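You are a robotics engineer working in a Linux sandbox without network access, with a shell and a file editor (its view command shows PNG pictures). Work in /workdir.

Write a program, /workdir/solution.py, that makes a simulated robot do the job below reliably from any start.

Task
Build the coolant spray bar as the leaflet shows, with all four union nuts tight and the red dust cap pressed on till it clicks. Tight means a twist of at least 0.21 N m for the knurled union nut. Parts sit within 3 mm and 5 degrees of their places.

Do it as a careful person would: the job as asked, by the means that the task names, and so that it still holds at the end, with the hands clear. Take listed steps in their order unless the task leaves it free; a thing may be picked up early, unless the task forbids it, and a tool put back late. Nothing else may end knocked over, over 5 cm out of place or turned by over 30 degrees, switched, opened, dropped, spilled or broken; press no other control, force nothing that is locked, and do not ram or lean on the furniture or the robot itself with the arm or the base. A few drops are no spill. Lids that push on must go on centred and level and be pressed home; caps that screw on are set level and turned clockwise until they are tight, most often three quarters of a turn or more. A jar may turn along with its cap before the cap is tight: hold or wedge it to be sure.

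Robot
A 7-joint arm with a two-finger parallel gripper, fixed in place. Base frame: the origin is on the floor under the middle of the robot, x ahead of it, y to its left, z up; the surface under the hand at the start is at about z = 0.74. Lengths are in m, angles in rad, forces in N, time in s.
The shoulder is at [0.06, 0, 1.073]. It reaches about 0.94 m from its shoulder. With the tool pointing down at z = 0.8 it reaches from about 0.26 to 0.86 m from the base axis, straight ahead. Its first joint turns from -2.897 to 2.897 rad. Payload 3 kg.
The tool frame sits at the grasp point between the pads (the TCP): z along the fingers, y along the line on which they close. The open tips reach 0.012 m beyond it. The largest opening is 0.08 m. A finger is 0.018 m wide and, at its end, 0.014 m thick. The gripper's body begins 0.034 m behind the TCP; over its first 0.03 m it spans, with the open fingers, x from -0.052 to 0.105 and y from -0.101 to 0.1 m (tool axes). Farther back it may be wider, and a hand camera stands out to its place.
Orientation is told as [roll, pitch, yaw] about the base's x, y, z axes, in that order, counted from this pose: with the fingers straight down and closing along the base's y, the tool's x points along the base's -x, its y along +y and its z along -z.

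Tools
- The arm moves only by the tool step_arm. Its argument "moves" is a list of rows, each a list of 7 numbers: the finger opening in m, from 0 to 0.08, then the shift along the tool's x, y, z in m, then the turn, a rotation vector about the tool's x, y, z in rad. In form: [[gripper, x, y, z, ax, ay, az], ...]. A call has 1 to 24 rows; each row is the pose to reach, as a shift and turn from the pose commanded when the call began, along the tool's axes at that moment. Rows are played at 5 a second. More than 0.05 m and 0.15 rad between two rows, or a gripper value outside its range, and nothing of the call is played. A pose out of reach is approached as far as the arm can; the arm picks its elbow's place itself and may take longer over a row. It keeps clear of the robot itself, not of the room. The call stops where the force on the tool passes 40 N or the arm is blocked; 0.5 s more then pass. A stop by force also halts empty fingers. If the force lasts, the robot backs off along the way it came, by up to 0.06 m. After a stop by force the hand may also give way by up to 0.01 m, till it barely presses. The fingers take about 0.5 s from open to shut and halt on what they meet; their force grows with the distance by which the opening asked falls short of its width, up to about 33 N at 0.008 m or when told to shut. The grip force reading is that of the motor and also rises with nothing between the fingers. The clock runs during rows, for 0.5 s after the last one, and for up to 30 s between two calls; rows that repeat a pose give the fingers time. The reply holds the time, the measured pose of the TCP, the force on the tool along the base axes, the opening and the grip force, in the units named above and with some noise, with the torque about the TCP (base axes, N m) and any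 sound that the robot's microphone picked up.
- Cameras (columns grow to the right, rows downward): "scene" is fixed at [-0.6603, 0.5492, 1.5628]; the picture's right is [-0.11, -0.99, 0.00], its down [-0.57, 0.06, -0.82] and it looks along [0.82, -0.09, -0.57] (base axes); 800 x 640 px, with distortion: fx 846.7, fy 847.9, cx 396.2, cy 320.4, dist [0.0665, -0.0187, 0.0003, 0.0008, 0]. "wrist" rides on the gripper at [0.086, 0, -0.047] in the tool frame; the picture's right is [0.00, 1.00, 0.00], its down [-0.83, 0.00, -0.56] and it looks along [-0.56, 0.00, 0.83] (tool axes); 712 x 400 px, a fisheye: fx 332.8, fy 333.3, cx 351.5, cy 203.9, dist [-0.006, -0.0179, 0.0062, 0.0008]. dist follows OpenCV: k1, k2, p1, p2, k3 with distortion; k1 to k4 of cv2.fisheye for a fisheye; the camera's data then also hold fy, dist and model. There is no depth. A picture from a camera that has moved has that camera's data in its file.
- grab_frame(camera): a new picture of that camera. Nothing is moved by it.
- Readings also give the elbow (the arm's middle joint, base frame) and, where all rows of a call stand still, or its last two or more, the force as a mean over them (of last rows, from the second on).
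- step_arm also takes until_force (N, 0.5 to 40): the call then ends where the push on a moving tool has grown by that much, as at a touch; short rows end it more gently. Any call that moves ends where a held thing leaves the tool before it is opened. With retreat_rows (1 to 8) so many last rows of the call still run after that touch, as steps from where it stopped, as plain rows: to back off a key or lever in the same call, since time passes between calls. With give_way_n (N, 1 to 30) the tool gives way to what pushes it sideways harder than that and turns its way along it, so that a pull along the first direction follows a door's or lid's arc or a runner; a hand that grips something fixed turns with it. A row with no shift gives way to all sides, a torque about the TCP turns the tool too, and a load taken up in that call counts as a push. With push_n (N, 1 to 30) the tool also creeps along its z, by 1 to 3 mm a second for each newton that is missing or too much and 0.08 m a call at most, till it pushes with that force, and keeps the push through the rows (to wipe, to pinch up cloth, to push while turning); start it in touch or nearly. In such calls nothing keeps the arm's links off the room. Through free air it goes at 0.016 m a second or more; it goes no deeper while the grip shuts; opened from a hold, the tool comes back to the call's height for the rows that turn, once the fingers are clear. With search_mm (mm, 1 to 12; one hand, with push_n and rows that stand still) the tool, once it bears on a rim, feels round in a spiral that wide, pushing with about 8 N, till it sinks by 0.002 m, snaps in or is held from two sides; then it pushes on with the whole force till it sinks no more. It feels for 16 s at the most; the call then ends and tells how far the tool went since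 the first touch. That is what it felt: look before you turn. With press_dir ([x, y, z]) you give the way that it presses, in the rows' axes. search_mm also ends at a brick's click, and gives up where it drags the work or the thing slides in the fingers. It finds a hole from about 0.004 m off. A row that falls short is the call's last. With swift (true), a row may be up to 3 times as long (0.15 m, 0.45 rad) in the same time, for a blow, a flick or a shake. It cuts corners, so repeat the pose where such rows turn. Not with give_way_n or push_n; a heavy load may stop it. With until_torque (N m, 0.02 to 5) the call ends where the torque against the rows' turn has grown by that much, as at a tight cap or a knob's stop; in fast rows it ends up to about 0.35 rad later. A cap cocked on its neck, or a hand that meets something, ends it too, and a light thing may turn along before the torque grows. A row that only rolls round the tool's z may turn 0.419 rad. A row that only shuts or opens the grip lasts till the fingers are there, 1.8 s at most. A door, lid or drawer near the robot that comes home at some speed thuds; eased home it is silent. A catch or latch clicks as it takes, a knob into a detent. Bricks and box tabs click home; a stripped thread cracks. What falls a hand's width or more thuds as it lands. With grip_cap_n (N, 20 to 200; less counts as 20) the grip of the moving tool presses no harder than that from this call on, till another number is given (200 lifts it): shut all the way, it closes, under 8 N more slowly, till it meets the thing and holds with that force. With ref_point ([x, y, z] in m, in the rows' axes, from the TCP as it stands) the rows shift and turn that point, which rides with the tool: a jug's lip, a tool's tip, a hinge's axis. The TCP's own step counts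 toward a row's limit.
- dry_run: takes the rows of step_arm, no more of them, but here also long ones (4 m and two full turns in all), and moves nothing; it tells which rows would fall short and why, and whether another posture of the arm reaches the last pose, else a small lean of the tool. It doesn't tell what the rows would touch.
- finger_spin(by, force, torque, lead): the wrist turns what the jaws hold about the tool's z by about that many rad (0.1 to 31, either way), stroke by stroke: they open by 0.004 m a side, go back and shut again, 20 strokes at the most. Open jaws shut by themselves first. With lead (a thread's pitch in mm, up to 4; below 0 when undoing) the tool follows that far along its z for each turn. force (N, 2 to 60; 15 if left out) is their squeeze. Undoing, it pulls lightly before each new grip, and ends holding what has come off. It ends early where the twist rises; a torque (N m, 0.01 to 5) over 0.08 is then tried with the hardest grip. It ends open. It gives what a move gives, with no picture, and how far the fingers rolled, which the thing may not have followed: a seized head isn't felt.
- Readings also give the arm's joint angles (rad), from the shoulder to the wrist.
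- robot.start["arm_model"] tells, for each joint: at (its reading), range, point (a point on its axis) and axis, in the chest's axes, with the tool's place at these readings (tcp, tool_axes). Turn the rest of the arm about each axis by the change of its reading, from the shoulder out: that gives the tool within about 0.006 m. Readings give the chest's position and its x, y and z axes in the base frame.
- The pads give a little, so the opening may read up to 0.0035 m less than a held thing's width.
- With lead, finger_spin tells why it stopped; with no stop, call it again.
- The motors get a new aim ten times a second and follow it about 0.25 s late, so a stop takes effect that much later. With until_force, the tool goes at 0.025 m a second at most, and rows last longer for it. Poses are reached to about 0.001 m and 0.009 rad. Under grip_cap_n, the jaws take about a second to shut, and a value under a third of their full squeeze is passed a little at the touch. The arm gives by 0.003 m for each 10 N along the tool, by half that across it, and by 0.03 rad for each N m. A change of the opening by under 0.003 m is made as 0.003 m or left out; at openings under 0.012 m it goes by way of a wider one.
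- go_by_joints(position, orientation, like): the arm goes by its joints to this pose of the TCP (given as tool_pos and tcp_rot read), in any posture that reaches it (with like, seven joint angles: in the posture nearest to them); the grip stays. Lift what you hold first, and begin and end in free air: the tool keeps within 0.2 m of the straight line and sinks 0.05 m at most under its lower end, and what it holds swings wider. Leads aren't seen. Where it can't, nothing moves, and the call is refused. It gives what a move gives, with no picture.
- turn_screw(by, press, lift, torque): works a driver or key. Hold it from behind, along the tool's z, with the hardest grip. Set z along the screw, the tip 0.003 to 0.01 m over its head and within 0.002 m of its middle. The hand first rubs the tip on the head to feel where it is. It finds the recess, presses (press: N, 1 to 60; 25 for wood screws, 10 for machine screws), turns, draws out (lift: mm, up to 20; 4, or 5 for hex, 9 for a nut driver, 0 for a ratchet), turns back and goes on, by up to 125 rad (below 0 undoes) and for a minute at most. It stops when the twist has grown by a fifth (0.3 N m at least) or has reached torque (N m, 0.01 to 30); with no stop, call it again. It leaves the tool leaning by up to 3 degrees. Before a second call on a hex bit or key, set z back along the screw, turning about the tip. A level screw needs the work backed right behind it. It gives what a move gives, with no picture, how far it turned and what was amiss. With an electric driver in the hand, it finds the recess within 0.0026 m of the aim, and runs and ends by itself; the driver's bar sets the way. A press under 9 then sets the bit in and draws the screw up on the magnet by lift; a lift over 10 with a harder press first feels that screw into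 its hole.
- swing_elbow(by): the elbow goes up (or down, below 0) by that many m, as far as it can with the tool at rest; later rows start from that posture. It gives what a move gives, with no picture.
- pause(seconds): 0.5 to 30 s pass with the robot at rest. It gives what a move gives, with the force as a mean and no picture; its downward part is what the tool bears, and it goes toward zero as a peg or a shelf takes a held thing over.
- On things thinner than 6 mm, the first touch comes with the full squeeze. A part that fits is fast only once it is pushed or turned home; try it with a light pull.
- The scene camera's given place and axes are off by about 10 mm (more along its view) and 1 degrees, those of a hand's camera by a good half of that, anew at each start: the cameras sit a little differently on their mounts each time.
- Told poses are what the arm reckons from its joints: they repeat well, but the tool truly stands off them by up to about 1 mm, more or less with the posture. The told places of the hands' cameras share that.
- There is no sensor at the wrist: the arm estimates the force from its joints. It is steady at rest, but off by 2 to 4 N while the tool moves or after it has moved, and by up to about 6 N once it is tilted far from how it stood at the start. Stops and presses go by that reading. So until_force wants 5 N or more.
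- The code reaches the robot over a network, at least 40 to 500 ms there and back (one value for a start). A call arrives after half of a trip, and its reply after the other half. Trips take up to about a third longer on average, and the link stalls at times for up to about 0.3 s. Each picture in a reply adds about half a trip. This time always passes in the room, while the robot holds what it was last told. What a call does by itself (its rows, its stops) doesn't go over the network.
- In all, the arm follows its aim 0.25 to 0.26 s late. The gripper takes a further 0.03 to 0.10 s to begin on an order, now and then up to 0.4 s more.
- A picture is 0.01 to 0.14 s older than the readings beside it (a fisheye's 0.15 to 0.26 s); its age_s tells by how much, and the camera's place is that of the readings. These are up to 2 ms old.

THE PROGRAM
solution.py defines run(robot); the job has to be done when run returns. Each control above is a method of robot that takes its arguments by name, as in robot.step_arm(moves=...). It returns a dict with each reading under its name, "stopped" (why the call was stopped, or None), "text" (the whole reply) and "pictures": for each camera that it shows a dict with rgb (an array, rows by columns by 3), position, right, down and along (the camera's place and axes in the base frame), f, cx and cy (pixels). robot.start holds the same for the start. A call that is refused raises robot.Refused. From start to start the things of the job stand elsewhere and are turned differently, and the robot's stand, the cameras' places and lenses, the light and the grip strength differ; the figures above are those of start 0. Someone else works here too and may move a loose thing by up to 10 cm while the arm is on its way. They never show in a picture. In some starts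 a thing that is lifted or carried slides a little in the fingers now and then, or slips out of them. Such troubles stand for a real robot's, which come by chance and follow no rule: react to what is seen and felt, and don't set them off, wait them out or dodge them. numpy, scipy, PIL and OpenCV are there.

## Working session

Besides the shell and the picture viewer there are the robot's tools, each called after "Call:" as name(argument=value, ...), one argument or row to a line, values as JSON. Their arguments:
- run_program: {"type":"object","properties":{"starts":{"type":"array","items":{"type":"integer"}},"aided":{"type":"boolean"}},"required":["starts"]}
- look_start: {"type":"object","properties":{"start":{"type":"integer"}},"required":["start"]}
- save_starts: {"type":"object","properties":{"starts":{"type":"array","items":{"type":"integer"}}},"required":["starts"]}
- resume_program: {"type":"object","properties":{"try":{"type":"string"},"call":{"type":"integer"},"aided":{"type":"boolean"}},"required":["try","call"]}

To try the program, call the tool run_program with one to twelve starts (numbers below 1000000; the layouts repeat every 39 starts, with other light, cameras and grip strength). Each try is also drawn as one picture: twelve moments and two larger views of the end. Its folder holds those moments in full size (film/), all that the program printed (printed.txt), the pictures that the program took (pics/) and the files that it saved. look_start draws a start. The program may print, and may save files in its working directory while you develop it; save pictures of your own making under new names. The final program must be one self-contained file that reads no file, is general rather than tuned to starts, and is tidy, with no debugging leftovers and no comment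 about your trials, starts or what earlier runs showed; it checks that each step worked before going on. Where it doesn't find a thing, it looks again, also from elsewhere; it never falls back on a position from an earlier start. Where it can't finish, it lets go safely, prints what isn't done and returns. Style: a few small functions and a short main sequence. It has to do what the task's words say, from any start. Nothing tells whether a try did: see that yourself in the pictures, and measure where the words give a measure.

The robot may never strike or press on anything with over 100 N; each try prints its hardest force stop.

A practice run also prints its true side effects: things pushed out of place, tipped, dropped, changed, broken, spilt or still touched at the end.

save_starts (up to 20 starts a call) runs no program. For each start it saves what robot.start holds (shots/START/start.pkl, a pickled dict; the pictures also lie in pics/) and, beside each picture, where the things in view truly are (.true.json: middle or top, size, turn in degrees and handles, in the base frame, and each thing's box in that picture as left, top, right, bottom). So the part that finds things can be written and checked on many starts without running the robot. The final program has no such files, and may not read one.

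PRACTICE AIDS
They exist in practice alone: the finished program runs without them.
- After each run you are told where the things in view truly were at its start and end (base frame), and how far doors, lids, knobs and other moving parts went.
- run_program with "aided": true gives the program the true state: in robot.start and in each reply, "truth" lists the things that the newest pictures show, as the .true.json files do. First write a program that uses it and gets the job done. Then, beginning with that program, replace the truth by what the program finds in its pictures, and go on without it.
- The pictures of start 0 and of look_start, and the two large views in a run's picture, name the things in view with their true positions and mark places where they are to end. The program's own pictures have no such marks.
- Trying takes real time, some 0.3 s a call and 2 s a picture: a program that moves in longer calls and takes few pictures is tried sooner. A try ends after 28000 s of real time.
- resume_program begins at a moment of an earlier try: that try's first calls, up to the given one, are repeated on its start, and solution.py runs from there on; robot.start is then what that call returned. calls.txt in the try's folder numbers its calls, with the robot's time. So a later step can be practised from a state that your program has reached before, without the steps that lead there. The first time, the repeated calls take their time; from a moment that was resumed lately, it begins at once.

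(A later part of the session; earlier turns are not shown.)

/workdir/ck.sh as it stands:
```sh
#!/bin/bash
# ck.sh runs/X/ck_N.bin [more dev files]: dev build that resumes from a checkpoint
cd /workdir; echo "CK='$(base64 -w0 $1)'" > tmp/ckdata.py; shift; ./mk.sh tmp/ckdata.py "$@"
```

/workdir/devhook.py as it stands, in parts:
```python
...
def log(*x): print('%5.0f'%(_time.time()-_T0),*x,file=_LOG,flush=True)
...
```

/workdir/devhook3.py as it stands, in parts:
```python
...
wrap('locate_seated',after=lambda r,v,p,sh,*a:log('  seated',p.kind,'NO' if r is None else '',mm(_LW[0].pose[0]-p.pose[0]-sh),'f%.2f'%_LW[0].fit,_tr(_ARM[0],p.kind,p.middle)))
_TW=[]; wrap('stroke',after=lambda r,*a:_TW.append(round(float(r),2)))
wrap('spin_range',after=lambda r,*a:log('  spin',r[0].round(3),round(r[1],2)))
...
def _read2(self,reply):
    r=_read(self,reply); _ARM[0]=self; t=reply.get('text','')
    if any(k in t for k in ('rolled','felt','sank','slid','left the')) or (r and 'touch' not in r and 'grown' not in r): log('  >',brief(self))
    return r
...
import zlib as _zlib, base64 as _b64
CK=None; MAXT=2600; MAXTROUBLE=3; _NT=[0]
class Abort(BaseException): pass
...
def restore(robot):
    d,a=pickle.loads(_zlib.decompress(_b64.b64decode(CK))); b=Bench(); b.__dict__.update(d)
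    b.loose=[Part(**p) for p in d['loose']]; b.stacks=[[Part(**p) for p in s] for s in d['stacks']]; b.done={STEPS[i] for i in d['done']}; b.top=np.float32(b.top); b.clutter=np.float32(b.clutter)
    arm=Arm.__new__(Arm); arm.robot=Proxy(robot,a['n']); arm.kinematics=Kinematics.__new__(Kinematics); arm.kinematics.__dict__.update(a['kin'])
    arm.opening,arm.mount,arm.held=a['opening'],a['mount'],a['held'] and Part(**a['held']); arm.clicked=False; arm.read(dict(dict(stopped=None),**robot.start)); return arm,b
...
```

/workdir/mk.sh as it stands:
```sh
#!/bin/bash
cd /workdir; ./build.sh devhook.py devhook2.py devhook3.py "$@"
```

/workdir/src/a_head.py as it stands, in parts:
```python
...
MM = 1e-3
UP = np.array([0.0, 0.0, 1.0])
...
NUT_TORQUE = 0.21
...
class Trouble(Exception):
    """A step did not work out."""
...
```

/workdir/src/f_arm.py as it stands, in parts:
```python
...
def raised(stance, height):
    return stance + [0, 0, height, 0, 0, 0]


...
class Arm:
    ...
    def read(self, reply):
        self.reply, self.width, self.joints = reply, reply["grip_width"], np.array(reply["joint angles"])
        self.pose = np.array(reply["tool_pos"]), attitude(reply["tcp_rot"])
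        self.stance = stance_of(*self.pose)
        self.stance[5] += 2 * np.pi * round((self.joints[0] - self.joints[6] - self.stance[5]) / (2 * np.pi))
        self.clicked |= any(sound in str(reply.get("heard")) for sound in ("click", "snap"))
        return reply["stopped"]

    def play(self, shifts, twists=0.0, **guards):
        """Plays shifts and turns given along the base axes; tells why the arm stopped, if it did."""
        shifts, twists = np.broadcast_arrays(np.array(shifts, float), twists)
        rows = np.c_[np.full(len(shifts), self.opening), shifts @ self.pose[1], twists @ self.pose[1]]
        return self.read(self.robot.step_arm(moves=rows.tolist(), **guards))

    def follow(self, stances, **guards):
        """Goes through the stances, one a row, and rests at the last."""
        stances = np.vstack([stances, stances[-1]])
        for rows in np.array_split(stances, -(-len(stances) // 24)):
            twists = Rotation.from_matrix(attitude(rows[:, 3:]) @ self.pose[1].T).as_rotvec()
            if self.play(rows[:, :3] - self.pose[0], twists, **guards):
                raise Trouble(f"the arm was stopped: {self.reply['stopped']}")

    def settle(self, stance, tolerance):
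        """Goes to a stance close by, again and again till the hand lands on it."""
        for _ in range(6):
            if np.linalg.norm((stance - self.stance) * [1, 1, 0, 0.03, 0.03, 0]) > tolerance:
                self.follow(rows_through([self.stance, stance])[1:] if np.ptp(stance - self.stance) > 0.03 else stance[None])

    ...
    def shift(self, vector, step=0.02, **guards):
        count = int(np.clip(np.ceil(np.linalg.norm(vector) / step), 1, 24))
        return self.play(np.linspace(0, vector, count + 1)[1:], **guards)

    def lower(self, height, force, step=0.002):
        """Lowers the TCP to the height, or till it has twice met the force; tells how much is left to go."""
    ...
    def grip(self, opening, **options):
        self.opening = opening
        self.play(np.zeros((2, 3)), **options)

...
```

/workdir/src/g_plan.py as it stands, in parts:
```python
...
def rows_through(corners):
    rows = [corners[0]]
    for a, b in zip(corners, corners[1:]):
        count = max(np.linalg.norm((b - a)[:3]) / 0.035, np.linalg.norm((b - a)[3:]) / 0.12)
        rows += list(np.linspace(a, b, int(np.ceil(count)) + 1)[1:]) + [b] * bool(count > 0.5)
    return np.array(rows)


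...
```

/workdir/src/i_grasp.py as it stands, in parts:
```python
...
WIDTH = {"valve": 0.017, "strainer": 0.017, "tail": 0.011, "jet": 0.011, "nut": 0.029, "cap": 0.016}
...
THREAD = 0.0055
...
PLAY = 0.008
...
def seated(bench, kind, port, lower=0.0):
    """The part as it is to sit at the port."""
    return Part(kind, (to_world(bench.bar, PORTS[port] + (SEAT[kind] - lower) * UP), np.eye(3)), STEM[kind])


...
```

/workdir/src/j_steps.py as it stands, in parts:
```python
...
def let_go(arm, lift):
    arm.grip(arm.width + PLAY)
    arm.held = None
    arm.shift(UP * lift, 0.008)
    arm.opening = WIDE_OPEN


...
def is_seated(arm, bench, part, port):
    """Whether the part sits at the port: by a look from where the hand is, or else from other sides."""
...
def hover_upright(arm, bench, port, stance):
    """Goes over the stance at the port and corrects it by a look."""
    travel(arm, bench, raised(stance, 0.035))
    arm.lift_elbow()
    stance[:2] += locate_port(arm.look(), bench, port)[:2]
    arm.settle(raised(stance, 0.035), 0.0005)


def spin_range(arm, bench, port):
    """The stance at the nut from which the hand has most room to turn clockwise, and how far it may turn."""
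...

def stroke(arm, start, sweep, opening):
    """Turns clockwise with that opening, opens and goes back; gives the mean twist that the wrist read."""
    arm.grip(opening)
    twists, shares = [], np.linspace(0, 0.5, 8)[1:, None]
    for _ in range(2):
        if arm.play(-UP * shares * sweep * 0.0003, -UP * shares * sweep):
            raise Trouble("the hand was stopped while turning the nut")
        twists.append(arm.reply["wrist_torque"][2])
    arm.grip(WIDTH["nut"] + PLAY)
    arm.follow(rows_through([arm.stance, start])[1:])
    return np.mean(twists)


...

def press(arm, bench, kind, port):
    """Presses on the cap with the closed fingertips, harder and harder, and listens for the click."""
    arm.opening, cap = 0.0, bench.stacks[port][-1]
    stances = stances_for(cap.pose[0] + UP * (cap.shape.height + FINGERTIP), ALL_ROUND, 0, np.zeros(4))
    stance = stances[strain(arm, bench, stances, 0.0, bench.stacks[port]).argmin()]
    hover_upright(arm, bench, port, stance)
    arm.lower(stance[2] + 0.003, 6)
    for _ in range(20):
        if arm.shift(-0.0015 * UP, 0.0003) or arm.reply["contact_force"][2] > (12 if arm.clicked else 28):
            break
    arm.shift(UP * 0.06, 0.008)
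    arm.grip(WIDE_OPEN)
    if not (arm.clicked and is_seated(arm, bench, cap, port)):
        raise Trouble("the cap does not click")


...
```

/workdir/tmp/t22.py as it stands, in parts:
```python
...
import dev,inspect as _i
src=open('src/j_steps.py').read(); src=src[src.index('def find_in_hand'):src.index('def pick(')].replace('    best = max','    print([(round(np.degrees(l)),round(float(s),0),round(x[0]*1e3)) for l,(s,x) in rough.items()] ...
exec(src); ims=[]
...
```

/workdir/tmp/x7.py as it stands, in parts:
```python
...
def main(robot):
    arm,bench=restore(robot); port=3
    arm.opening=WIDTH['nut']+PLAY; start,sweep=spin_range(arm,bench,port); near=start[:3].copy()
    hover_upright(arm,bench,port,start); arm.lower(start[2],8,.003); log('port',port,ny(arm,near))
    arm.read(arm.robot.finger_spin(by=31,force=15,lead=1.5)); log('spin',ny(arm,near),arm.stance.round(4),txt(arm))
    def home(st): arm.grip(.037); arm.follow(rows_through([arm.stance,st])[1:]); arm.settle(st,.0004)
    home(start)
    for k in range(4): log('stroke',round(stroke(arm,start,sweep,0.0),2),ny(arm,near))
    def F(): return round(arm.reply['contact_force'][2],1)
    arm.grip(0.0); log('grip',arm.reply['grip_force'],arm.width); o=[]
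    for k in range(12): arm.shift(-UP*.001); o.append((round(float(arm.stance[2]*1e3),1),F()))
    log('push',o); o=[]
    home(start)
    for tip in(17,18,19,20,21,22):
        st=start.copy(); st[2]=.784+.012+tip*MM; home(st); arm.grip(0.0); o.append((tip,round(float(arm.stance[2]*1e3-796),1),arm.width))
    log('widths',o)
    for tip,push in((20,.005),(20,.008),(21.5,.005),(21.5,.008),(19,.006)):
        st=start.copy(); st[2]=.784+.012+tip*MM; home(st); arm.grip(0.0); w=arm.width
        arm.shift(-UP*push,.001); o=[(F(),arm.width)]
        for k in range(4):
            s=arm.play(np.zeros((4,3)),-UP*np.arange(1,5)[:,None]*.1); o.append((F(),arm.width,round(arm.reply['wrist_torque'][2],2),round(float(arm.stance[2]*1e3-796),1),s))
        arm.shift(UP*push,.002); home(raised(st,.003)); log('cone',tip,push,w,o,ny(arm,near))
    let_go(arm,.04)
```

```bash
cd /workdir
cat > tmp/x8.py <<'E'
def ny(arm,near):
    r=arm.robot.grab_frame(camera='wrist'); T=[t for t in r['truth'] if np.linalg.norm(np.subtract(t['centre'],near)[:2])<.02]
    return [int(t['yaw']) for t in T]
def main(robot):
    arm,bench=restore(robot)
    def home(st): arm.grip(.037); arm.follow(rows_through([arm.stance,st])[1:]); arm.settle(st,.0004)
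    def F(): return round(arm.reply['contact_force'][2],1)
    for port in (3,2):
        arm.opening=WIDTH['nut']+PLAY; start,sweep=spin_range(arm,bench,port); near=start[:3].copy()
        hover_upright(arm,bench,port,start); arm.lower(start[2],8,.003); log('port',port,ny(arm,near))
        o=[round(stroke(arm,start,sweep,0.0),2) for k in range(13)]; log(o,ny(arm,near))
        for k in range(3): log('stroke',round(stroke(arm,start,sweep,0.0),2),ny(arm,near))
        def top(push,n,step,tip=24.5,sign=1):
            st=start.copy(); st[2]=.784+.012+tip*MM; st[5]-=(sign<0)*1.5; home(raised(st,0)); arm.grip(0.0); w=arm.width
            arm.shift(-UP*push,.001); o=[(F(),round(float(arm.stance[2]*1e3-796),1),round(arm.reply['wrist_torque'][2],2))]
            for k in range(n):
                s=arm.play(np.zeros((2,3)),-UP*np.arange(1,3)[:,None]*step/2*sign); o.append((F(),round(arm.reply['wrist_torque'][2],2),round(float(arm.stance[2]*1e3-796),1),s and 'STOP',*ny(arm,near)))
            arm.grip(.02); home(raised(st,.003)); log('top',push,w,o,ny(arm,near))
        if port==3:
            top(.003,5,.15); top(.005,6,.15); top(.007,10,.15); top(.009,10,.15); top(.007,8,.15,sign=-1)
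        else:
            top(.005,6,.15,tip=27); top(.007,12,.12); top(.007,6,.25)
        home(start)
        for k in range(2): log('stroke',round(stroke(arm,start,sweep,0.0),2),ny(arm,near))
        let_go(arm,.04)
E
./ck.sh runs/023_start27/ck_439.bin tmp/x8.py
```

```text
1741 solution.py
```

Call:
resume_program(
  try="023_start27",
  call=439,
  aided=true,
)

```text
start 27: the program ran to its end; ended at 1323 s after 454 calls; force stops 0; side effects: none; picture: runs/040_start27/film.png
truly, at the start (base frame, m): spray bar body middle [0.479, 0.362, 0.766], turned -169.0 degrees; white check valve middle [0.347, 0.419, 0.751], turned -58.0 degrees; steel hose tail middle [0.218, 0.486, 0.761], turned -177.0 degrees; blue strainer middle [0.417, 0.5, 0.751], turned -155.0 degrees; brass spray jet middle [0.24, 0.427, 0.752], turned -75.0 degrees; blue strainer middle [0.194, 0.605, 0.756], turned 88.0 degrees; brass spray jet middle [0.378, 0.534, 0.767], turned -84.0 degrees; blue strainer middle [0.28, 0.52, 0.756], turned -10.0 degrees; brass spray jet middle [0.298, 0.375, 0.752], turned 43.0 degrees; knurled union nut middle [0.597, 0.108, 0.769], turned 23.0 degrees; knurled union nut middle [0.717, 0.148, 0.769], turned 152.0 degrees; knurled union nut middle [0.719, 0.323, 0.751], turned -95.0 degrees; knurled union nut middle [0.689, 0.012, 0.769], turned 16.0 degrees; red dust cap middle [0.787, 0.076, 0.767], turned 165.0 degrees; black parts board middle [0.687, 0.117, 0.749], turned -42.0 degrees
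truly, at the end (base frame, m): spray bar body middle [0.478, 0.362, 0.766], turned -170.0 degrees; steel hose tail middle [0.565, 0.377, 0.819], turned 128.0 degrees; brass spray jet middle [0.392, 0.347, 0.81], turned -161.0 degrees; brass spray jet middle [0.447, 0.356, 0.81], turned -146.0 degrees; brass spray jet middle [0.502, 0.366, 0.81], turned 8.0 degrees; knurled union nut middle [0.565, 0.377, 0.801], turned 23.0 degrees; knurled union nut middle [0.502, 0.366, 0.801], turned 151.0 degrees; knurled union nut middle [0.447, 0.357, 0.795], turned -170.0 degrees; knurled union nut middle [0.391, 0.347, 0.795], turned -73.0 degrees; black parts board middle [0.29, 0.573, 0.749], turned -45.0 degrees; black parts board middle [0.687, 0.117, 0.749], turned -42.0 degrees; spray bar leaflet middle [0.782, 0.543, 0.873], turned -58.0 degrees
```

```bash
cd /workdir && grep -v posture runs/040*/log.txt | cut -c1-700
```

```text
    2   spin [0.392 0.346 0.809 0.    0.    1.134] 1.92
    8   port [-0.1, -0.8, -0.5]
   13   lower 0.8088 left 0.2 t698.4 [0.3924, 0.3456, 0.809] F[0.3, -0.4, -0.1] w0.0373 []
   15 port 3 [-85, 15]
  278 [np.float64(0.12), np.float64(0.08), np.float64(0.09), np.float64(-0.0), np.float64(-0.02), np.float64(0.03), np.float64(0.05), np.float64(-0.05), np.float64(0.04), np.float64(0.13), np.float64(-0.02), np.float64(-0.0), np.float64(0.06)] [-86, 17]
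  296 stroke 0.07 [-87, -1]
  315 stroke 0.23 [-87, -3]
  335 stroke 0.12 [-88, -4]
  376 top 0.003 0.0106 [(6.7, 24.3, 0.02), (4.4, 0.2, 23.8, None, -88, -4), (3.3, 0.14, 23.6, None, -90, -4), (4.2, -0.04, 23.3, None, -90, -4), (4.7, 0.11, 23.2, None, -92, -5), (5.7, 0.1, 23.4, None, -97, -10)] [-98, -10]
  416 top 0.005 0.0106 [(10.3, 24.5, 0.12), (8.2, 0.21, 23.9, None, -99, -10), (7.7, 0.17, 23.5, None, -100, -10), (5.2, 0.01, 23.3, None, -103, -12), (5.5, 0.11, 23.3, None, -111, -20), (7.2, -0.15, 23.3, None, -114, -23), (7.5, 0.0, 23.3, None, -115, -24)] [-115, -24]
  475 top 0.007 0.0108 [(16.3, 24.4, 0.02), (13.6, -0.07, 23.4, None, -116, -24), (13.6, 0.09, 23.3, None, -121, -29), (15.2, 0.06, 23.3, None, -128, -36), (14.9, -0.08, 23.2, None, -135, -44), (14.8, -0.02, 23.2, None, -142, -51), (14.5, -0.15, 23.3, None, -144, -53), (14.0, 0.19, 23.3, None, -146, -55), (13.5, 0.05, 23.2, None, -147, -56), (14.2, 0.03, 23.2, None, -149, -58), (13.7, -0.01, 23.1, None, -150, -59)] [-150, -59]
  549 top 0.009 0.0108 [(19.2, 23.2, -0.1), (19.0, -0.02, 23.2, None, -152, -62), (18.6, 0.06, 23.2, None, -155, -65), (17.2, 0.02, 23.1, None, -156, -67), (18.1, 0.18, 23.1, None, -159, -70), (17.5, 0.09, 22.9, None, -161, -72), (18.4, 0.16, 22.9, None, -162, -74), (17.6, 0.13, 22.9, None, -164, -76), (18.5, 0.09, 22.9, None, -166, -78), (20.1, 0.14, 22.9, None, -168, -80), (20.7, 0.15, 22.9, None, -170, -82)] [-170, -82]
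  613 top 0.007 0.0108 [(15.4, 24.6, -0.04), (11.4, -0.04, 23.4, None, -169, -82), (9.0, -0.01, 23.1, None, -169, -81), (10.4, -0.02, 23.1, None, -167, -79), (11.1, 0.0, 23.0, None, -165, -78), (11.0, -0.12, 23.0, None, -164, -77), (11.4, -0.07, 23.1, None, -163, -75), (11.1, -0.11, 23.1, None, -161, -74), (9.9, -0.1, 23.3, None, -160, -72)] [-160, -72]
  640 stroke -0.05 [-160, -72]
  661 stroke 0.1 [-160, -72]
  661   twists [0.11, 0.09, 0.09, -0.01, -0.01, 0.03, 0.05, -0.05, 0.04, 0.13, -0.03, -0.01, 0.07, 0.07, 0.23, 0.12, -0.05, 0.1]
  662   spin [0.447 0.356 0.809 0.    0.    1.222] 1.92
  666   port [-0.2, -0.9, -0.4]
  670   lower 0.8088 left 0.2 t1042.7 [0.4467, 0.3556, 0.809] F[-0.3, 0.4, -0.9] w0.037 []
  672 port 2 [-83, -95]
  975 [np.float64(-0.06), np.float64(-0.08), np.float64(0.02), np.float64(0.04), np.float64(-0.14), np.float64(-0.02), np.float64(-0.02), np.float64(-0.16), np.float64(-0.01), np.float64(-0.06), np.float64(-0.07), np.float64(-0.06), np.float64(0.02)] [-85, -86]
  996 stroke 0.02 [-86, -113]
 1015 stroke 0.12 [-87, -114]
 1033 stroke 0.08 [-88, -116]
 1083 top 0.005 0.0108 [(11.1, 27.1, -0.13), (8.1, -0.15, 26.5, None, -88, -116), (8.7, -0.15, 26.1, None, -89, -116), (7.9, -0.01, 25.6, None, -90, -116), (6.1, -0.02, 25.3, None, -91, -116), (7.3, -0.08, 24.8, None, -92, -116), (6.8, 0.03, 24.6, None, -93, -116)] [-93, -116]
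 1173 top 0.007 0.0106 [(14.4, 23.5, 0.0), (14.8, -0.04, 23.4, None, -99, -122), (14.2, -0.13, 23.4, None, -104, -127), (14.2, 0.0, 23.4, None, -109, -132), (14.6, 0.11, 23.2, None, -115, -138), (13.9, -0.03, 23.2, None, -120, -144), (11.5, -0.01, 23.2, None, -122, -145), (12.1, -0.09, 23.2, None, -124, -147), (11.6, -0.19, 23.2, None, -128, -151), (11.6, 0.06, 23.2, None, -132, -155), (10.6, 0.02, 23.2, None, -133, -157), (10.4, -0.04, 23.1, None, -135, -158), (11.2, -0.08, 23.1, None, -136, -160)] [-136, -160]
 1235 top 0.007 0.0106 [(14.3, 23.6, 0.05), (13.0, -0.01, 23.1, None, -138, -161), (12.3, -0.07, 23.1, None, -140, -163), (11.0, -0.06, 23.1, None, -141, -165), (12.4, -0.01, 23.1, None, -143, -167), (12.3, -0.04, 23.1, None, -145, -168), (12.8, 0.03, 23.1, None, -146, -170)] [-146, -170]
 1259 stroke 0.24 [-146, -170]
 1277 stroke 0.3 [-146, -170]
 1277   twists [-0.06, -0.07, 0.01, 0.04, -0.14, -0.02, -0.03, -0.15, -0.01, -0.06, -0.07, -0.07, 0.02, 0.01, 0.11, 0.08, 0.23, 0.3]
 1279 end 1322.7
```

```bash
cd /workdir
cat > tmp/x8.py <<'E'
def ny(arm,near):
    r=arm.robot.grab_frame(camera='wrist'); T=[t for t in r['truth'] if np.linalg.norm(np.subtract(t['centre'],near)[:2])<.02]
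    return [int(t['yaw']) for t in T]
def main(robot):
    arm,bench=restore(robot)
    def home(st): arm.grip(.037); arm.follow(rows_through([arm.stance,st])[1:]); arm.settle(st,.0004)
    def T(n=6):
        o=[]
        for k in range(n): arm.read(arm.robot.pause(seconds=.5)); o.append(arm.reply['wrist_torque'][2])
        return o
    def until(th,rate,n=24,sign=1):
        y=arm.stance[5]; s=arm.play(np.zeros((n,3)),-UP*np.arange(1,n+1)[:,None]*rate*sign,until_torque=th); return (th,int(bool(s)),round(float(y-arm.stance[5]),3))
    for port in (3,2):
        arm.opening=WIDTH['nut']+PLAY; start,sweep=spin_range(arm,bench,port); near=start[:3].copy()
        hover_upright(arm,bench,port,start); arm.lower(start[2],8,.003); log('port',port,ny(arm,near))
        o=[stroke(arm,start,sweep,0.0) for k in range(12)]; stroke(arm,start,1.2,0.0); log(ny(arm,near))
        if port==3:
            log('pause',T(10),arm.reply['text'][:900])
            arm.grip(0.0)
            for k in range(24):
                arm.play(np.zeros((2,3)),-UP*np.arange(1,3)[:,None]*.035); t0=arm.reply['wrist_torque'][2]; o=T(5)
                log('ramp',ny(arm,near),round(float(np.degrees(arm.stance[5])),1),t0,o,round(np.mean(o),3),arm.width)
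            arm.grip(.037); log('open',np.mean(T(10)))
        else:
            for th in(.06,.08,.1,.12,.14,.16,.18,.2,.22,.24):
                home(start); arm.grip(0.0); o=[until(th,.01)]
                log('until',o,ny(arm,near))
                if not o[0][1] and th<.2:
                    for k in range(3):
                        home(start); arm.grip(0.0); o=[until(th,.01)]; log('until',o,ny(arm,near))
                        if o[0][1]: break
        for rate in(.02,.1):
            o=[]
            for th in(.02,.03,.04,.06,.08):
                for k in range(3): home(start); arm.grip(.037); o.append(until(th,rate,12))
            log('noload',rate,o); o=[]
            for th in(.2,.22,.24,.26,.28):
                for k in range(3): home(start); arm.grip(0.0); o.append(until(th,rate,12))
            log('load',rate,o,ny(arm,near))
        let_go(arm,.04)
E
./ck.sh runs/023_start27/ck_439.bin tmp/x8.py; grep -h "picked" runs/023*/log.txt | head -3; for d in runs/023* runs/017*; do echo $d; grep -o "grip_force[^,]*" $d/calls.txt | sort | uniq -c | sort -k3 -n | tail -2; done; head -c 600 runs/023_start27/calls.txt
```

```text
1756 solution.py
  562   picked [8.6, -0.0, 27.6] t666.3 [0.1972, 0.6793, 0.7759] F[0.0, 0.6, -3.0] w0.0169 []
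  584   picked [-8.6, -0.0, 26.6] t697.9 [0.3815, 0.5324, 0.7879] F[2.3, 0.6, -0.2] w0.0171 []
  617   picked [-0.0, -0.0, 25.8] t740.9 [0.3478, 0.5642, 0.7858] F[0.3, -0.8, -0.9] w0.0171 []
runs/023_start13
runs/023_start15
runs/023_start2
runs/023_start27
runs/023_start5
runs/023_start9
runs/017_start0
runs/017_start27
runs/017_start6
1 3.2 s step_arm
2 4.2 s pause
3 4.3 s grab_frame
4 7.0 s step_arm
5 8.1 s pause
6 8.2 s grab_frame
7 10.8 s step_arm
8 11.9 s pause
9 12.0 s grab_frame
10 16.0 s step_arm
11 17.1 s pause
12 17.2 s grab_frame
13 19.6 s step_arm
14 20.7 s pause
15 20.8 s grab_frame
16 23.2 s step_arm
17 24.3 s pause
18 24.4 s grab_frame
19 26.8 s step_arm
20 28.1 s swing_elbow
21 29.2 s pause
22 29.3 s grab_frame
23 31.8 s step_arm
24 32.8 s pause
25 32.9 s grab_frame
26 38.9 s step_arm
27 40.0 s pause
28 40.1 s grab_frame
29 45.6 s step_arm
30 46.7 s pause
31 46.8 s grab_frame
32 52.1 s step_arm
33 56.9 s step
```

Call:
resume_program(
  try="023_start27",
  call=439,
  aided=true,
)

```text
start 27: the program ran to its end; ended at 2040 s after 1029 calls; force stops 0; side effects: none; picture: runs/041_start27/film.png
truly, at the start (base frame, m): spray bar body middle [0.479, 0.362, 0.766], turned -169.0 degrees; white check valve middle [0.347, 0.419, 0.751], turned -58.0 degrees; steel hose tail middle [0.218, 0.486, 0.761], turned -177.0 degrees; blue strainer middle [0.417, 0.5, 0.751], turned -155.0 degrees; brass spray jet middle [0.24, 0.427, 0.752], turned -75.0 degrees; blue strainer middle [0.194, 0.605, 0.756], turned 88.0 degrees; brass spray jet middle [0.378, 0.534, 0.767], turned -84.0 degrees; blue strainer middle [0.28, 0.52, 0.756], turned -10.0 degrees; brass spray jet middle [0.298, 0.375, 0.752], turned 43.0 degrees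; knurled union nut middle [0.597, 0.108, 0.769], turned 23.0 degrees; knurled union nut middle [0.717, 0.148, 0.769], turned 152.0 degrees; knurled union nut middle [0.719, 0.323, 0.751], turned -95.0 degrees; knurled union nut middle [0.689, 0.012, 0.769], turned 16.0 degrees; red dust cap middle [0.787, 0.076, 0.767], turned 165.0 degrees; black parts board middle [0.687, 0.117, 0.749], turned -42.0 degrees
truly, at the end (base frame, m): spray bar body middle [0.479, 0.362, 0.766], turned -170.0 degrees; steel hose tail middle [0.565, 0.377, 0.819], turned 132.0 degrees; brass spray jet middle [0.392, 0.346, 0.81], turned -93.0 degrees; brass spray jet middle [0.448, 0.356, 0.81], turned -102.0 degrees; brass spray jet middle [0.503, 0.366, 0.81], turned 7.0 degrees; knurled union nut middle [0.566, 0.377, 0.801], turned 23.0 degrees; knurled union nut middle [0.503, 0.366, 0.801], turned 151.0 degrees; knurled union nut middle [0.447, 0.356, 0.795], turned -116.0 degrees; knurled union nut middle [0.392, 0.347, 0.795], turned -8.0 degrees; black parts board middle [0.29, 0.573, 0.749], turned -45.0 degrees; black parts board middle [0.687, 0.117, 0.749], turned -42.0 degrees; spray bar leaflet middle [0.782, 0.543, 0.873], turned -58.0 degrees
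```

```bash
cd /workdir && grep -v posture runs/041*/log.txt | grep -v "^ *[0-9]*   >" | cut -c1-1000
```

```text
    2   spin [0.392 0.346 0.809 0.    0.    1.134] 1.92
    8   port [-0.1, -0.8, -0.5]
   15   lower 0.8088 left 0.2 t698.4 [0.3924, 0.3456, 0.809] F[0.3, -0.4, -0.1] w0.0373 []
   16 port 3 [-85, 15]
  346 [-86, 58]
  355 pause [0.08, 0.07, 0.08, 0.07, 0.07, 0.07, 0.06, 0.08, 0.07, 0.06] time_s: 851.1
tool_pos: [0.3936, 0.3436, 0.8083]
tcp_rot: [0.002, 0.0, 1.135]
contact_force: [0.1, 0.9, -1.0]
mean force: [0.19, 0.81, -0.96]
wrist_torque: [-0.05, -0.08, 0.06]
grip_width: 0.037
grip_force: 0.1
joint angles: [0.501, 0.339, 0.262, 2.452, -0.237, 0.372, -0.164]
elbow: [0.2083, 0.1051, 1.3441]
chest position: [-0.0001, -0.0001, 1.0729]
chest axes: [[1.0, 0.0, 0.0], [0.0, 1.0, 0.0], [0.0, 0.0, 1.0]]
  377 ramp [-86, 54] 61.3 0.06 [0.05, 0.03, 0.02, 0.04, 0.01] 0.03 0.0292
  394 ramp [-86, 50] 57.2 0.04 [0.06, 0.08, 0.06, 0.02, 0.01] 0.046 0.0292
  413 ramp [-86, 46] 52.9 0.13 [0.09, 0.08, 0.11, 0.1, 0.08] 0.092 0.0292
  431 ramp [-86, 42] 49.0 0.03 [-0.01, 0.04, -0.01, 0.01, 0.01] 0.008 0.029
  445 ramp [-86, 38] 45.1 -0.11 [-0.13, -0.14, -0.11, -0.11, -0.12] -0.122 0.029
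  460 ramp [-86, 34] 41.1 0.07 [0.08, 0.05, 0.06, 0.06, 0.06] 0.062 0.029
  474 ramp [-86, 30] 37.2 -0.02 [-0.04, -0.03, -0.08, -0.08, -0.07] -0.06 0.029
  485 ramp [-86, 26] 33.0 0.05 [0.04, 0.04, 0.03, 0.04, 0.03] 0.036 0.029
  498 ramp [-86, 22] 29.0 0.09 [0.06, 0.06, 0.02, 0.07, 0.04] 0.05 0.029
  511 ramp [-86, 18] 25.0 0.12 [0.09, 0.09, 0.09, 0.06, 0.04] 0.074 0.029
  526 ramp [-86, 14] 21.1 0.11 [0.07, 0.09, 0.08, 0.01, 0.08] 0.066 0.029
  540 ramp [-87, 10] 17.0 0.04 [-0.05, -0.01, -0.02, -0.04, 0.01] -0.022 0.029
  553 ramp [-87, 6] 13.1 0.11 [0.02, 0.06, 0.0, -0.07, -0.02] -0.002 0.029
  567 ramp [-88, 3] 8.9 0.08 [-0.05, -0.02, -0.04, -0.05, -0.09] -0.05 0.029
  583 ramp [-88, 1] 5.2 0.32 [0.13, 0.09, 0.09, 0.07, 0.17] 0.11 0.029
  595 ramp [-88, 1] 1.1 0.13 [0.15, 0.09, 0.0, 0.01, 0.09] 0.068 0.029
  606 ramp [-88, 0] -3.1 0.05 [-0.03, -0.11, -0.11, -0.08, -0.12] -0.09 0.029
  619 ramp [-89, 0] -6.9 0.11 [0.02, 0.08, 0.09, -0.02, 0.06] 0.046 0.029
  633 ramp [-89, -1] -11.0 0.23 [0.02, 0.1, -0.01, 0.01, 0.1] 0.044 0.0292
  646 ramp [-89, -1] -14.8 0.26 [0.08, 0.15, 0.04, 0.1, 0.11] 0.096 0.0292
  658 ramp [-90, -2] -18.9 0.22 [0.13, 0.0, 0.1, 0.02, 0.04] 0.058 0.0292
  671 ramp [-90, -2] -23.3 0.06 [0.01, -0.13, -0.12, -0.11, -0.09] -0.088 0.0292
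  686 ramp [-90, -2] -27.3 -0.04 [-0.16, -0.12, -0.27, -0.15, -0.26] -0.192 0.0292
  702 ramp [-90, -2] -31.1 0.08 [0.02, -0.01, -0.11, -0.08, -0.1] -0.056 0.029
  709 open -0.101
  763 noload 0.02 [(0.02, 1, 0.03), (0.02, 1, 0.034), (0.02, 1, 0.044), (0.03, 1, 0.016), (0.03, 1, 0.159), (0.03, 1, 0.016), (0.04, 1, 0.071), (0.04, 0, 0.234), (0.04, 1, 0.215), (0.06, 0, 0.241), (0.06, 1, 0.197), (0.06, 1, 0.243), (0.08, 1, 0.087), (0.08, 1, 0.193), (0.08, 1, 0.092)]
  939 load 0.02 [(0.2, 1, 0.084), (0.2, 1, 0.033), (0.2, 1, 0.027), (0.22, 1, 0.158), (0.22, 1, 0.015), (0.22, 1, 0.096), (0.24, 1, 0.094), (0.24, 1, 0.055), (0.24, 0, 0.226), (0.26, 1, 0.031), (0.26, 1, 0.179), (0.26, 0, 0.229), (0.28, 1, 0.218), (0.28, 0, 0.232), (0.28, 1, 0.026)] [-93, -8]
 1015 noload 0.1 [(0.02, 1, 0.056), (0.02, 1, 0.084), (0.02, 1, 0.684), (0.03, 1, 0.454), (0.03, 1, 0.363), (0.03, 1, 0.061), (0.04, 1, 0.037), (0.04, 1, 0.037), (0.04, 1, 0.461), (0.06, 1, 0.273), (0.06, 1, 1.203), (0.06, 1, 0.032), (0.08, 0, 1.202), (0.08, 1, 0.161), (0.08, 0, 1.201)]
 1124 load 0.1 [(0.2, 1, 0.026), (0.2, 1, 0.021), (0.2, 1, 0.019), (0.22, 1, 0.119), (0.22, 1, 0.059), (0.22, 1, 0.03), (0.24, 1, 0.036), (0.24, 1, 0.109), (0.24, 1, 0.093), (0.26, 1, 0.214), (0.26, 1, 0.036), (0.26, 1, 0.144), (0.28, 1, 0.163), (0.28, 1, 0.135), (0.28, 1, 0.127)] [-92, -7]
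 1124   twists [0.13, 0.07, 0.1, 0.04, 0.06, 0.15, 0.14, 0.0, 0.06, 0.03, -0.09, 0.06, 0.03]
 1127   spin [0.447 0.356 0.809 0.    0.    1.222] 1.92
 1130   port [0.1, -0.9, -0.2]
 1133   lower 0.8088 left 0.2 t1425.3 [0.4476, 0.356, 0.809] F[1.2, 0.6, 1.8] w0.037 []
 1134 port 2 [-91, -95]
 1409 [-94, -45]
 1420 until [(0.06, 1, 0.057)] [-94, -49]
 1431 until [(0.08, 1, 0.092)] [-94, -54]
 1448 until [(0.1, 1, 0.077)] [-94, -59]
 1468 until [(0.12, 0, 0.239)] [-94, -73]
 1491 until [(0.12, 0, 0.242)] [-94, -87]
 1520 until [(0.12, 1, 0.195)] [-96, -98]
 1533 until [(0.14, 1, 0.037)] [-96, -100]
 1552 until [(0.16, 1, 0.081)] [-97, -105]
 1561 until [(0.18, 1, 0.013)] [-97, -105]
 1569 until [(0.2, 1, 0.014)] [-97, -105]
 1579 until [(0.22, 1, 0.033)] [-97, -106]
 1601 until [(0.24, 1, 0.172)] [-99, -110]
 1660 noload 0.02 [(0.02, 0, 0.239), (0.02, 1, 0.006), (0.02, 1, 0.049), (0.03, 1, 0.1), (0.03, 1, 0.141), (0.03, 1, 0.031), (0.04, 1, 0.163), (0.04, 1, 0.111), (0.04, 1, 0.049), (0.06, 1, 0.069), (0.06, 1, 0.076), (0.06, 0, 0.236), (0.08, 1, 0.063), (0.08, 1, 0.218), (0.08, 0, 0.242)]
 1794 load 0.02 [(0.2, 1, 0.171), (0.2, 1, 0.026), (0.2, 0, 0.23), (0.22, 1, 0.169), (0.22, 1, 0.013), (0.22, 1, 0.012), (0.24, 0, 0.234), (0.24, 1, 0.009), (0.24, 1, 0.008), (0.26, 1, 0.017), (0.26, 1, 0.01), (0.26, 1, 0.008), (0.28, 1, 0.009), (0.28, 1, 0.023), (0.28, 1, 0.009)] [-102, -115]
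 1869 noload 0.1 [(0.02, 1, 0.139), (0.02, 1, 0.066), (0.02, 1, 0.102), (0.03, 1, 0.212), (0.03, 1, 0.041), (0.03, 1, 0.033), (0.04, 1, 0.111), (0.04, 1, 0.466), (0.04, 0, 1.208), (0.06, 0, 1.207), (0.06, 1, 0.107), (0.06, 1, 0.195), (0.08, 1, 0.456), (0.08, 0, 1.21), (0.08, 0, 1.209)]
 2010 load 0.1 [(0.2, 1, 0.016), (0.2, 1, 0.005), (0.2, 1, 0.027), (0.22, 1, 0.016), (0.22, 1, 0.013), (0.22, 1, 0.61), (0.24, 1, 0.034), (0.24, 1, 0.027), (0.24, 1, 0.014), (0.26, 1, 0.025), (0.26, 1, 0.044), (0.26, 1, 0.04), (0.28, 1, 0.236), (0.28, 1, 0.02), (0.28, 1, 0.221)] [-102, -116]
 2010   twists [-0.01, -0.16, -0.06, -0.13, -0.05, -0.04, -0.07, -0.07, -0.06, -0.16, -0.1, -0.06, 0.01]
 2013 end 2039.8
```

```bash
cd /workdir
python3 - <<'E'
import re
s=open('src/j_steps.py').read()
a=s.index('def stroke('); b=s.index('def press(')
s=s[:a]+'''def wind(arm, yaw, **guards):
    """Turns the hand clockwise to the yaw, following the thread; tells whether a rise in the twist ended it."""
    angles = np.linspace(0, yaw - arm.stance[5], 16)[1:, None]
    stopped = arm.play(angles * UP * 0.0003, angles * UP, **guards)
    if stopped and "torque" not in stopped:
        raise Trouble("the hand was stopped while turning the nut")
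    return bool(stopped)


def stroke(arm, start, sweep):
    """Turns the nut with the hardest grip and goes back open; tells whether the twist passed the mark for tight."""
    arm.settle(start, 0.0007)
    arm.grip(0.0)
    tight = wind(arm, start[5] - sweep, until_torque=1.1 * NUT_TORQUE)
    if tight:
        wind(arm, start[5] - sweep)
    arm.grip(WIDTH["nut"] + PLAY)
    arm.follow(rows_through([arm.stance, start])[1:])
    return tight


def tighten(arm, bench, kind, port):
    """Runs the nut down, and turns on for a good while after the twist has passed the mark."""
    arm.opening, strokes = WIDTH["nut"] + PLAY, []
    start, sweep = spin_range(arm, bench, port)
    hover_upright(arm, bench, port, start)
    if arm.lower(start[2], 8, 0.003) > 0.002:
        raise Trouble("the fingers cannot get round the nut")
    while sum(strokes) * sweep < 17 and len(strokes) * sweep < 60:
        strokes.append(stroke(arm, start, sweep))
    let_go(arm, 0.04)
    nut = seated(bench, kind, port, THREAD)
    if sum(strokes[-8:]) < 3 or not is_seated(arm, bench, nut, port):
        raise Trouble("the nut does not get tight")
    bench.stacks[port][2] = nut


'''+s[b:]
open('src/j_steps.py','w').write(s)
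s=open('devhook3.py').read()
s=s.replace("_TW.append(round(float(r),2))","_TW.append(int(r))").replace("MAXT=2600; MAXTROUBLE=3","MAXT=3800; MAXTROUBLE=7")
s=s.replace("(r and 'touch' not in r and 'grown' not in r)","(r and 'touch' not in r and 'grown' not in r and 'torque grew' not in r and 'changed by as much' not in r)")
open('devhook3.py','w').write(s)
E
cat devhook.py devhook2.py | cut -c1-260; ./mk.sh
```

```text
# ===== dev hook =====
import json as _json, time as _time
np.set_printoptions(precision=4,suppress=True,linewidth=200)
_LOG=open('log.txt','w'); _VJ=open('views.jsonl','w'); TAG=['']; _T0=_time.time()
def log(*x): print('%5.0f'%(_time.time()-_T0),*x,file=_LOG,flush=True)
_look=Arm.look
def _look2(self):
    self.read(self.robot.pause(seconds=0.5))
    r=self.robot.grab_frame(camera="wrist"); self.truth=r.get('truth')
    _VJ.write(_json.dumps(dict(tag=TAG[0],p=self.pose[0].tolist(),R=self.pose[1].tolist(),w=self.width,mount=list(self.mount),truth=r.get('truth')))+'\n'); _VJ.flush()
    return View(r["pictures"]["wrist"], self.pose, self.width, self.mount)
Arm.look=_look2
_follow=Arm.follow
def _follow2(self,stances,**kw):
    _follow(self,stances,**kw)
    q,room=self.kinematics.solve(stances[-1:]); e=(self.pose[0]-stances[-1,:3])*1e3
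    if abs(q[0]-self.joints).max()>.9 or abs(e).max()>3: log('  posture',len(stances),stances[-1].round(2),'err',e.round(1),'q',self.joints.round(2),'plan',q[0].round(2))
Arm.follow=_follow2
_le=Arm.lift_elbow
def _le2(self):
    q=self.joints.copy(); p=self.pose[0].copy(); t=self.reply['time_s']; _le(self)
    if (q!=self.joints).any(): log('  elbow',q.round(2),self.joints.round(2),((self.pose[0]-p)*1e3).round(1),round(self.reply['time_s']-t,1))
Arm.lift_elbow=_le2
import pickle, traceback
KIND={'white check valve':'valve','steel hose tail':'tail','blue strainer':'strainer','brass spray jet':'jet','knurled union nut':'nut','red dust cap':'cap'}
def tiltof(p): return round(float(np.degrees(np.arccos(np.clip(p.axis[2],-1,1)))))
def show(p): return '%s %s t%d f%.2f'%(p.kind,(p.middle*1e3).round(1).tolist(),tiltof(p),p.fit)
def brief(arm):
    r=arm.reply; extra=[l[:150] for l in r['text'].split('\n') if l and not l.startswith(('time_s','tool_pos','tcp_rot','contact_f','wrist_t','grip_','joint','elbow','chest','truth','stops so','mean force'))]
    return f"t{r['time_s']} {r['tool_pos']} F{r['contact_force']} w{r['grip_width']} {extra}"
def dump(bench,name='bench.pkl'):
    d=dict(bench.__dict__); d['loose']=[p.__dict__ for p in bench.loose]; d['stacks']=[[p.__dict__ for p in s] for s in bench.stacks]
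    d['done']=[]
    pickle.dump(d,open(name,'wb'))
def wrap(name,before=None,after=None,tag=None):
    f=globals()[name]
    def g(*a,**k):
        old=TAG[0]
        if tag: TAG[0]=tag(*a) if callable(tag) else tag
        if before: before(*a)
        try: r=f(*a,**k)
        except Exception as e:
            if not getattr(e,'_l',0): e._l=1; log('  !',name,repr(e)[:200])
            raise
        finally: TAG[0]=old
        if after: after(r,*a)
        return r
    globals()[name]=g
wrap('find_bar',tag='first'); wrap('survey',tag='pan'); wrap('search_bench',tag='mid',before=lambda *a:log('search'),after=lambda r,arm,b,*a:dump(b))
wrap('study_bar',tag='cal',after=lambda r,arm,b,v:log('bar',place_of(b.bar),(arm.mount*1e3).round(1)))
wrap('inspect',tag=lambda arm,b,c:'i %.4f %.4f'%tuple(c),after=lambda r,arm,b,c:log('inspect',c,[show(p) for p in b.loose if np.linalg.norm(p.middle[:2]-c)<.055]))
_travel=travel
def travel(arm,bench,goal):
    try: _travel(arm,bench,goal)
    except Trouble: log('  ! travel',arm.stance.round(4).tolist(),goal.round(4).tolist(),arm.opening); dump(bench,'fail.pkl'); raise
1720 solution.py
```

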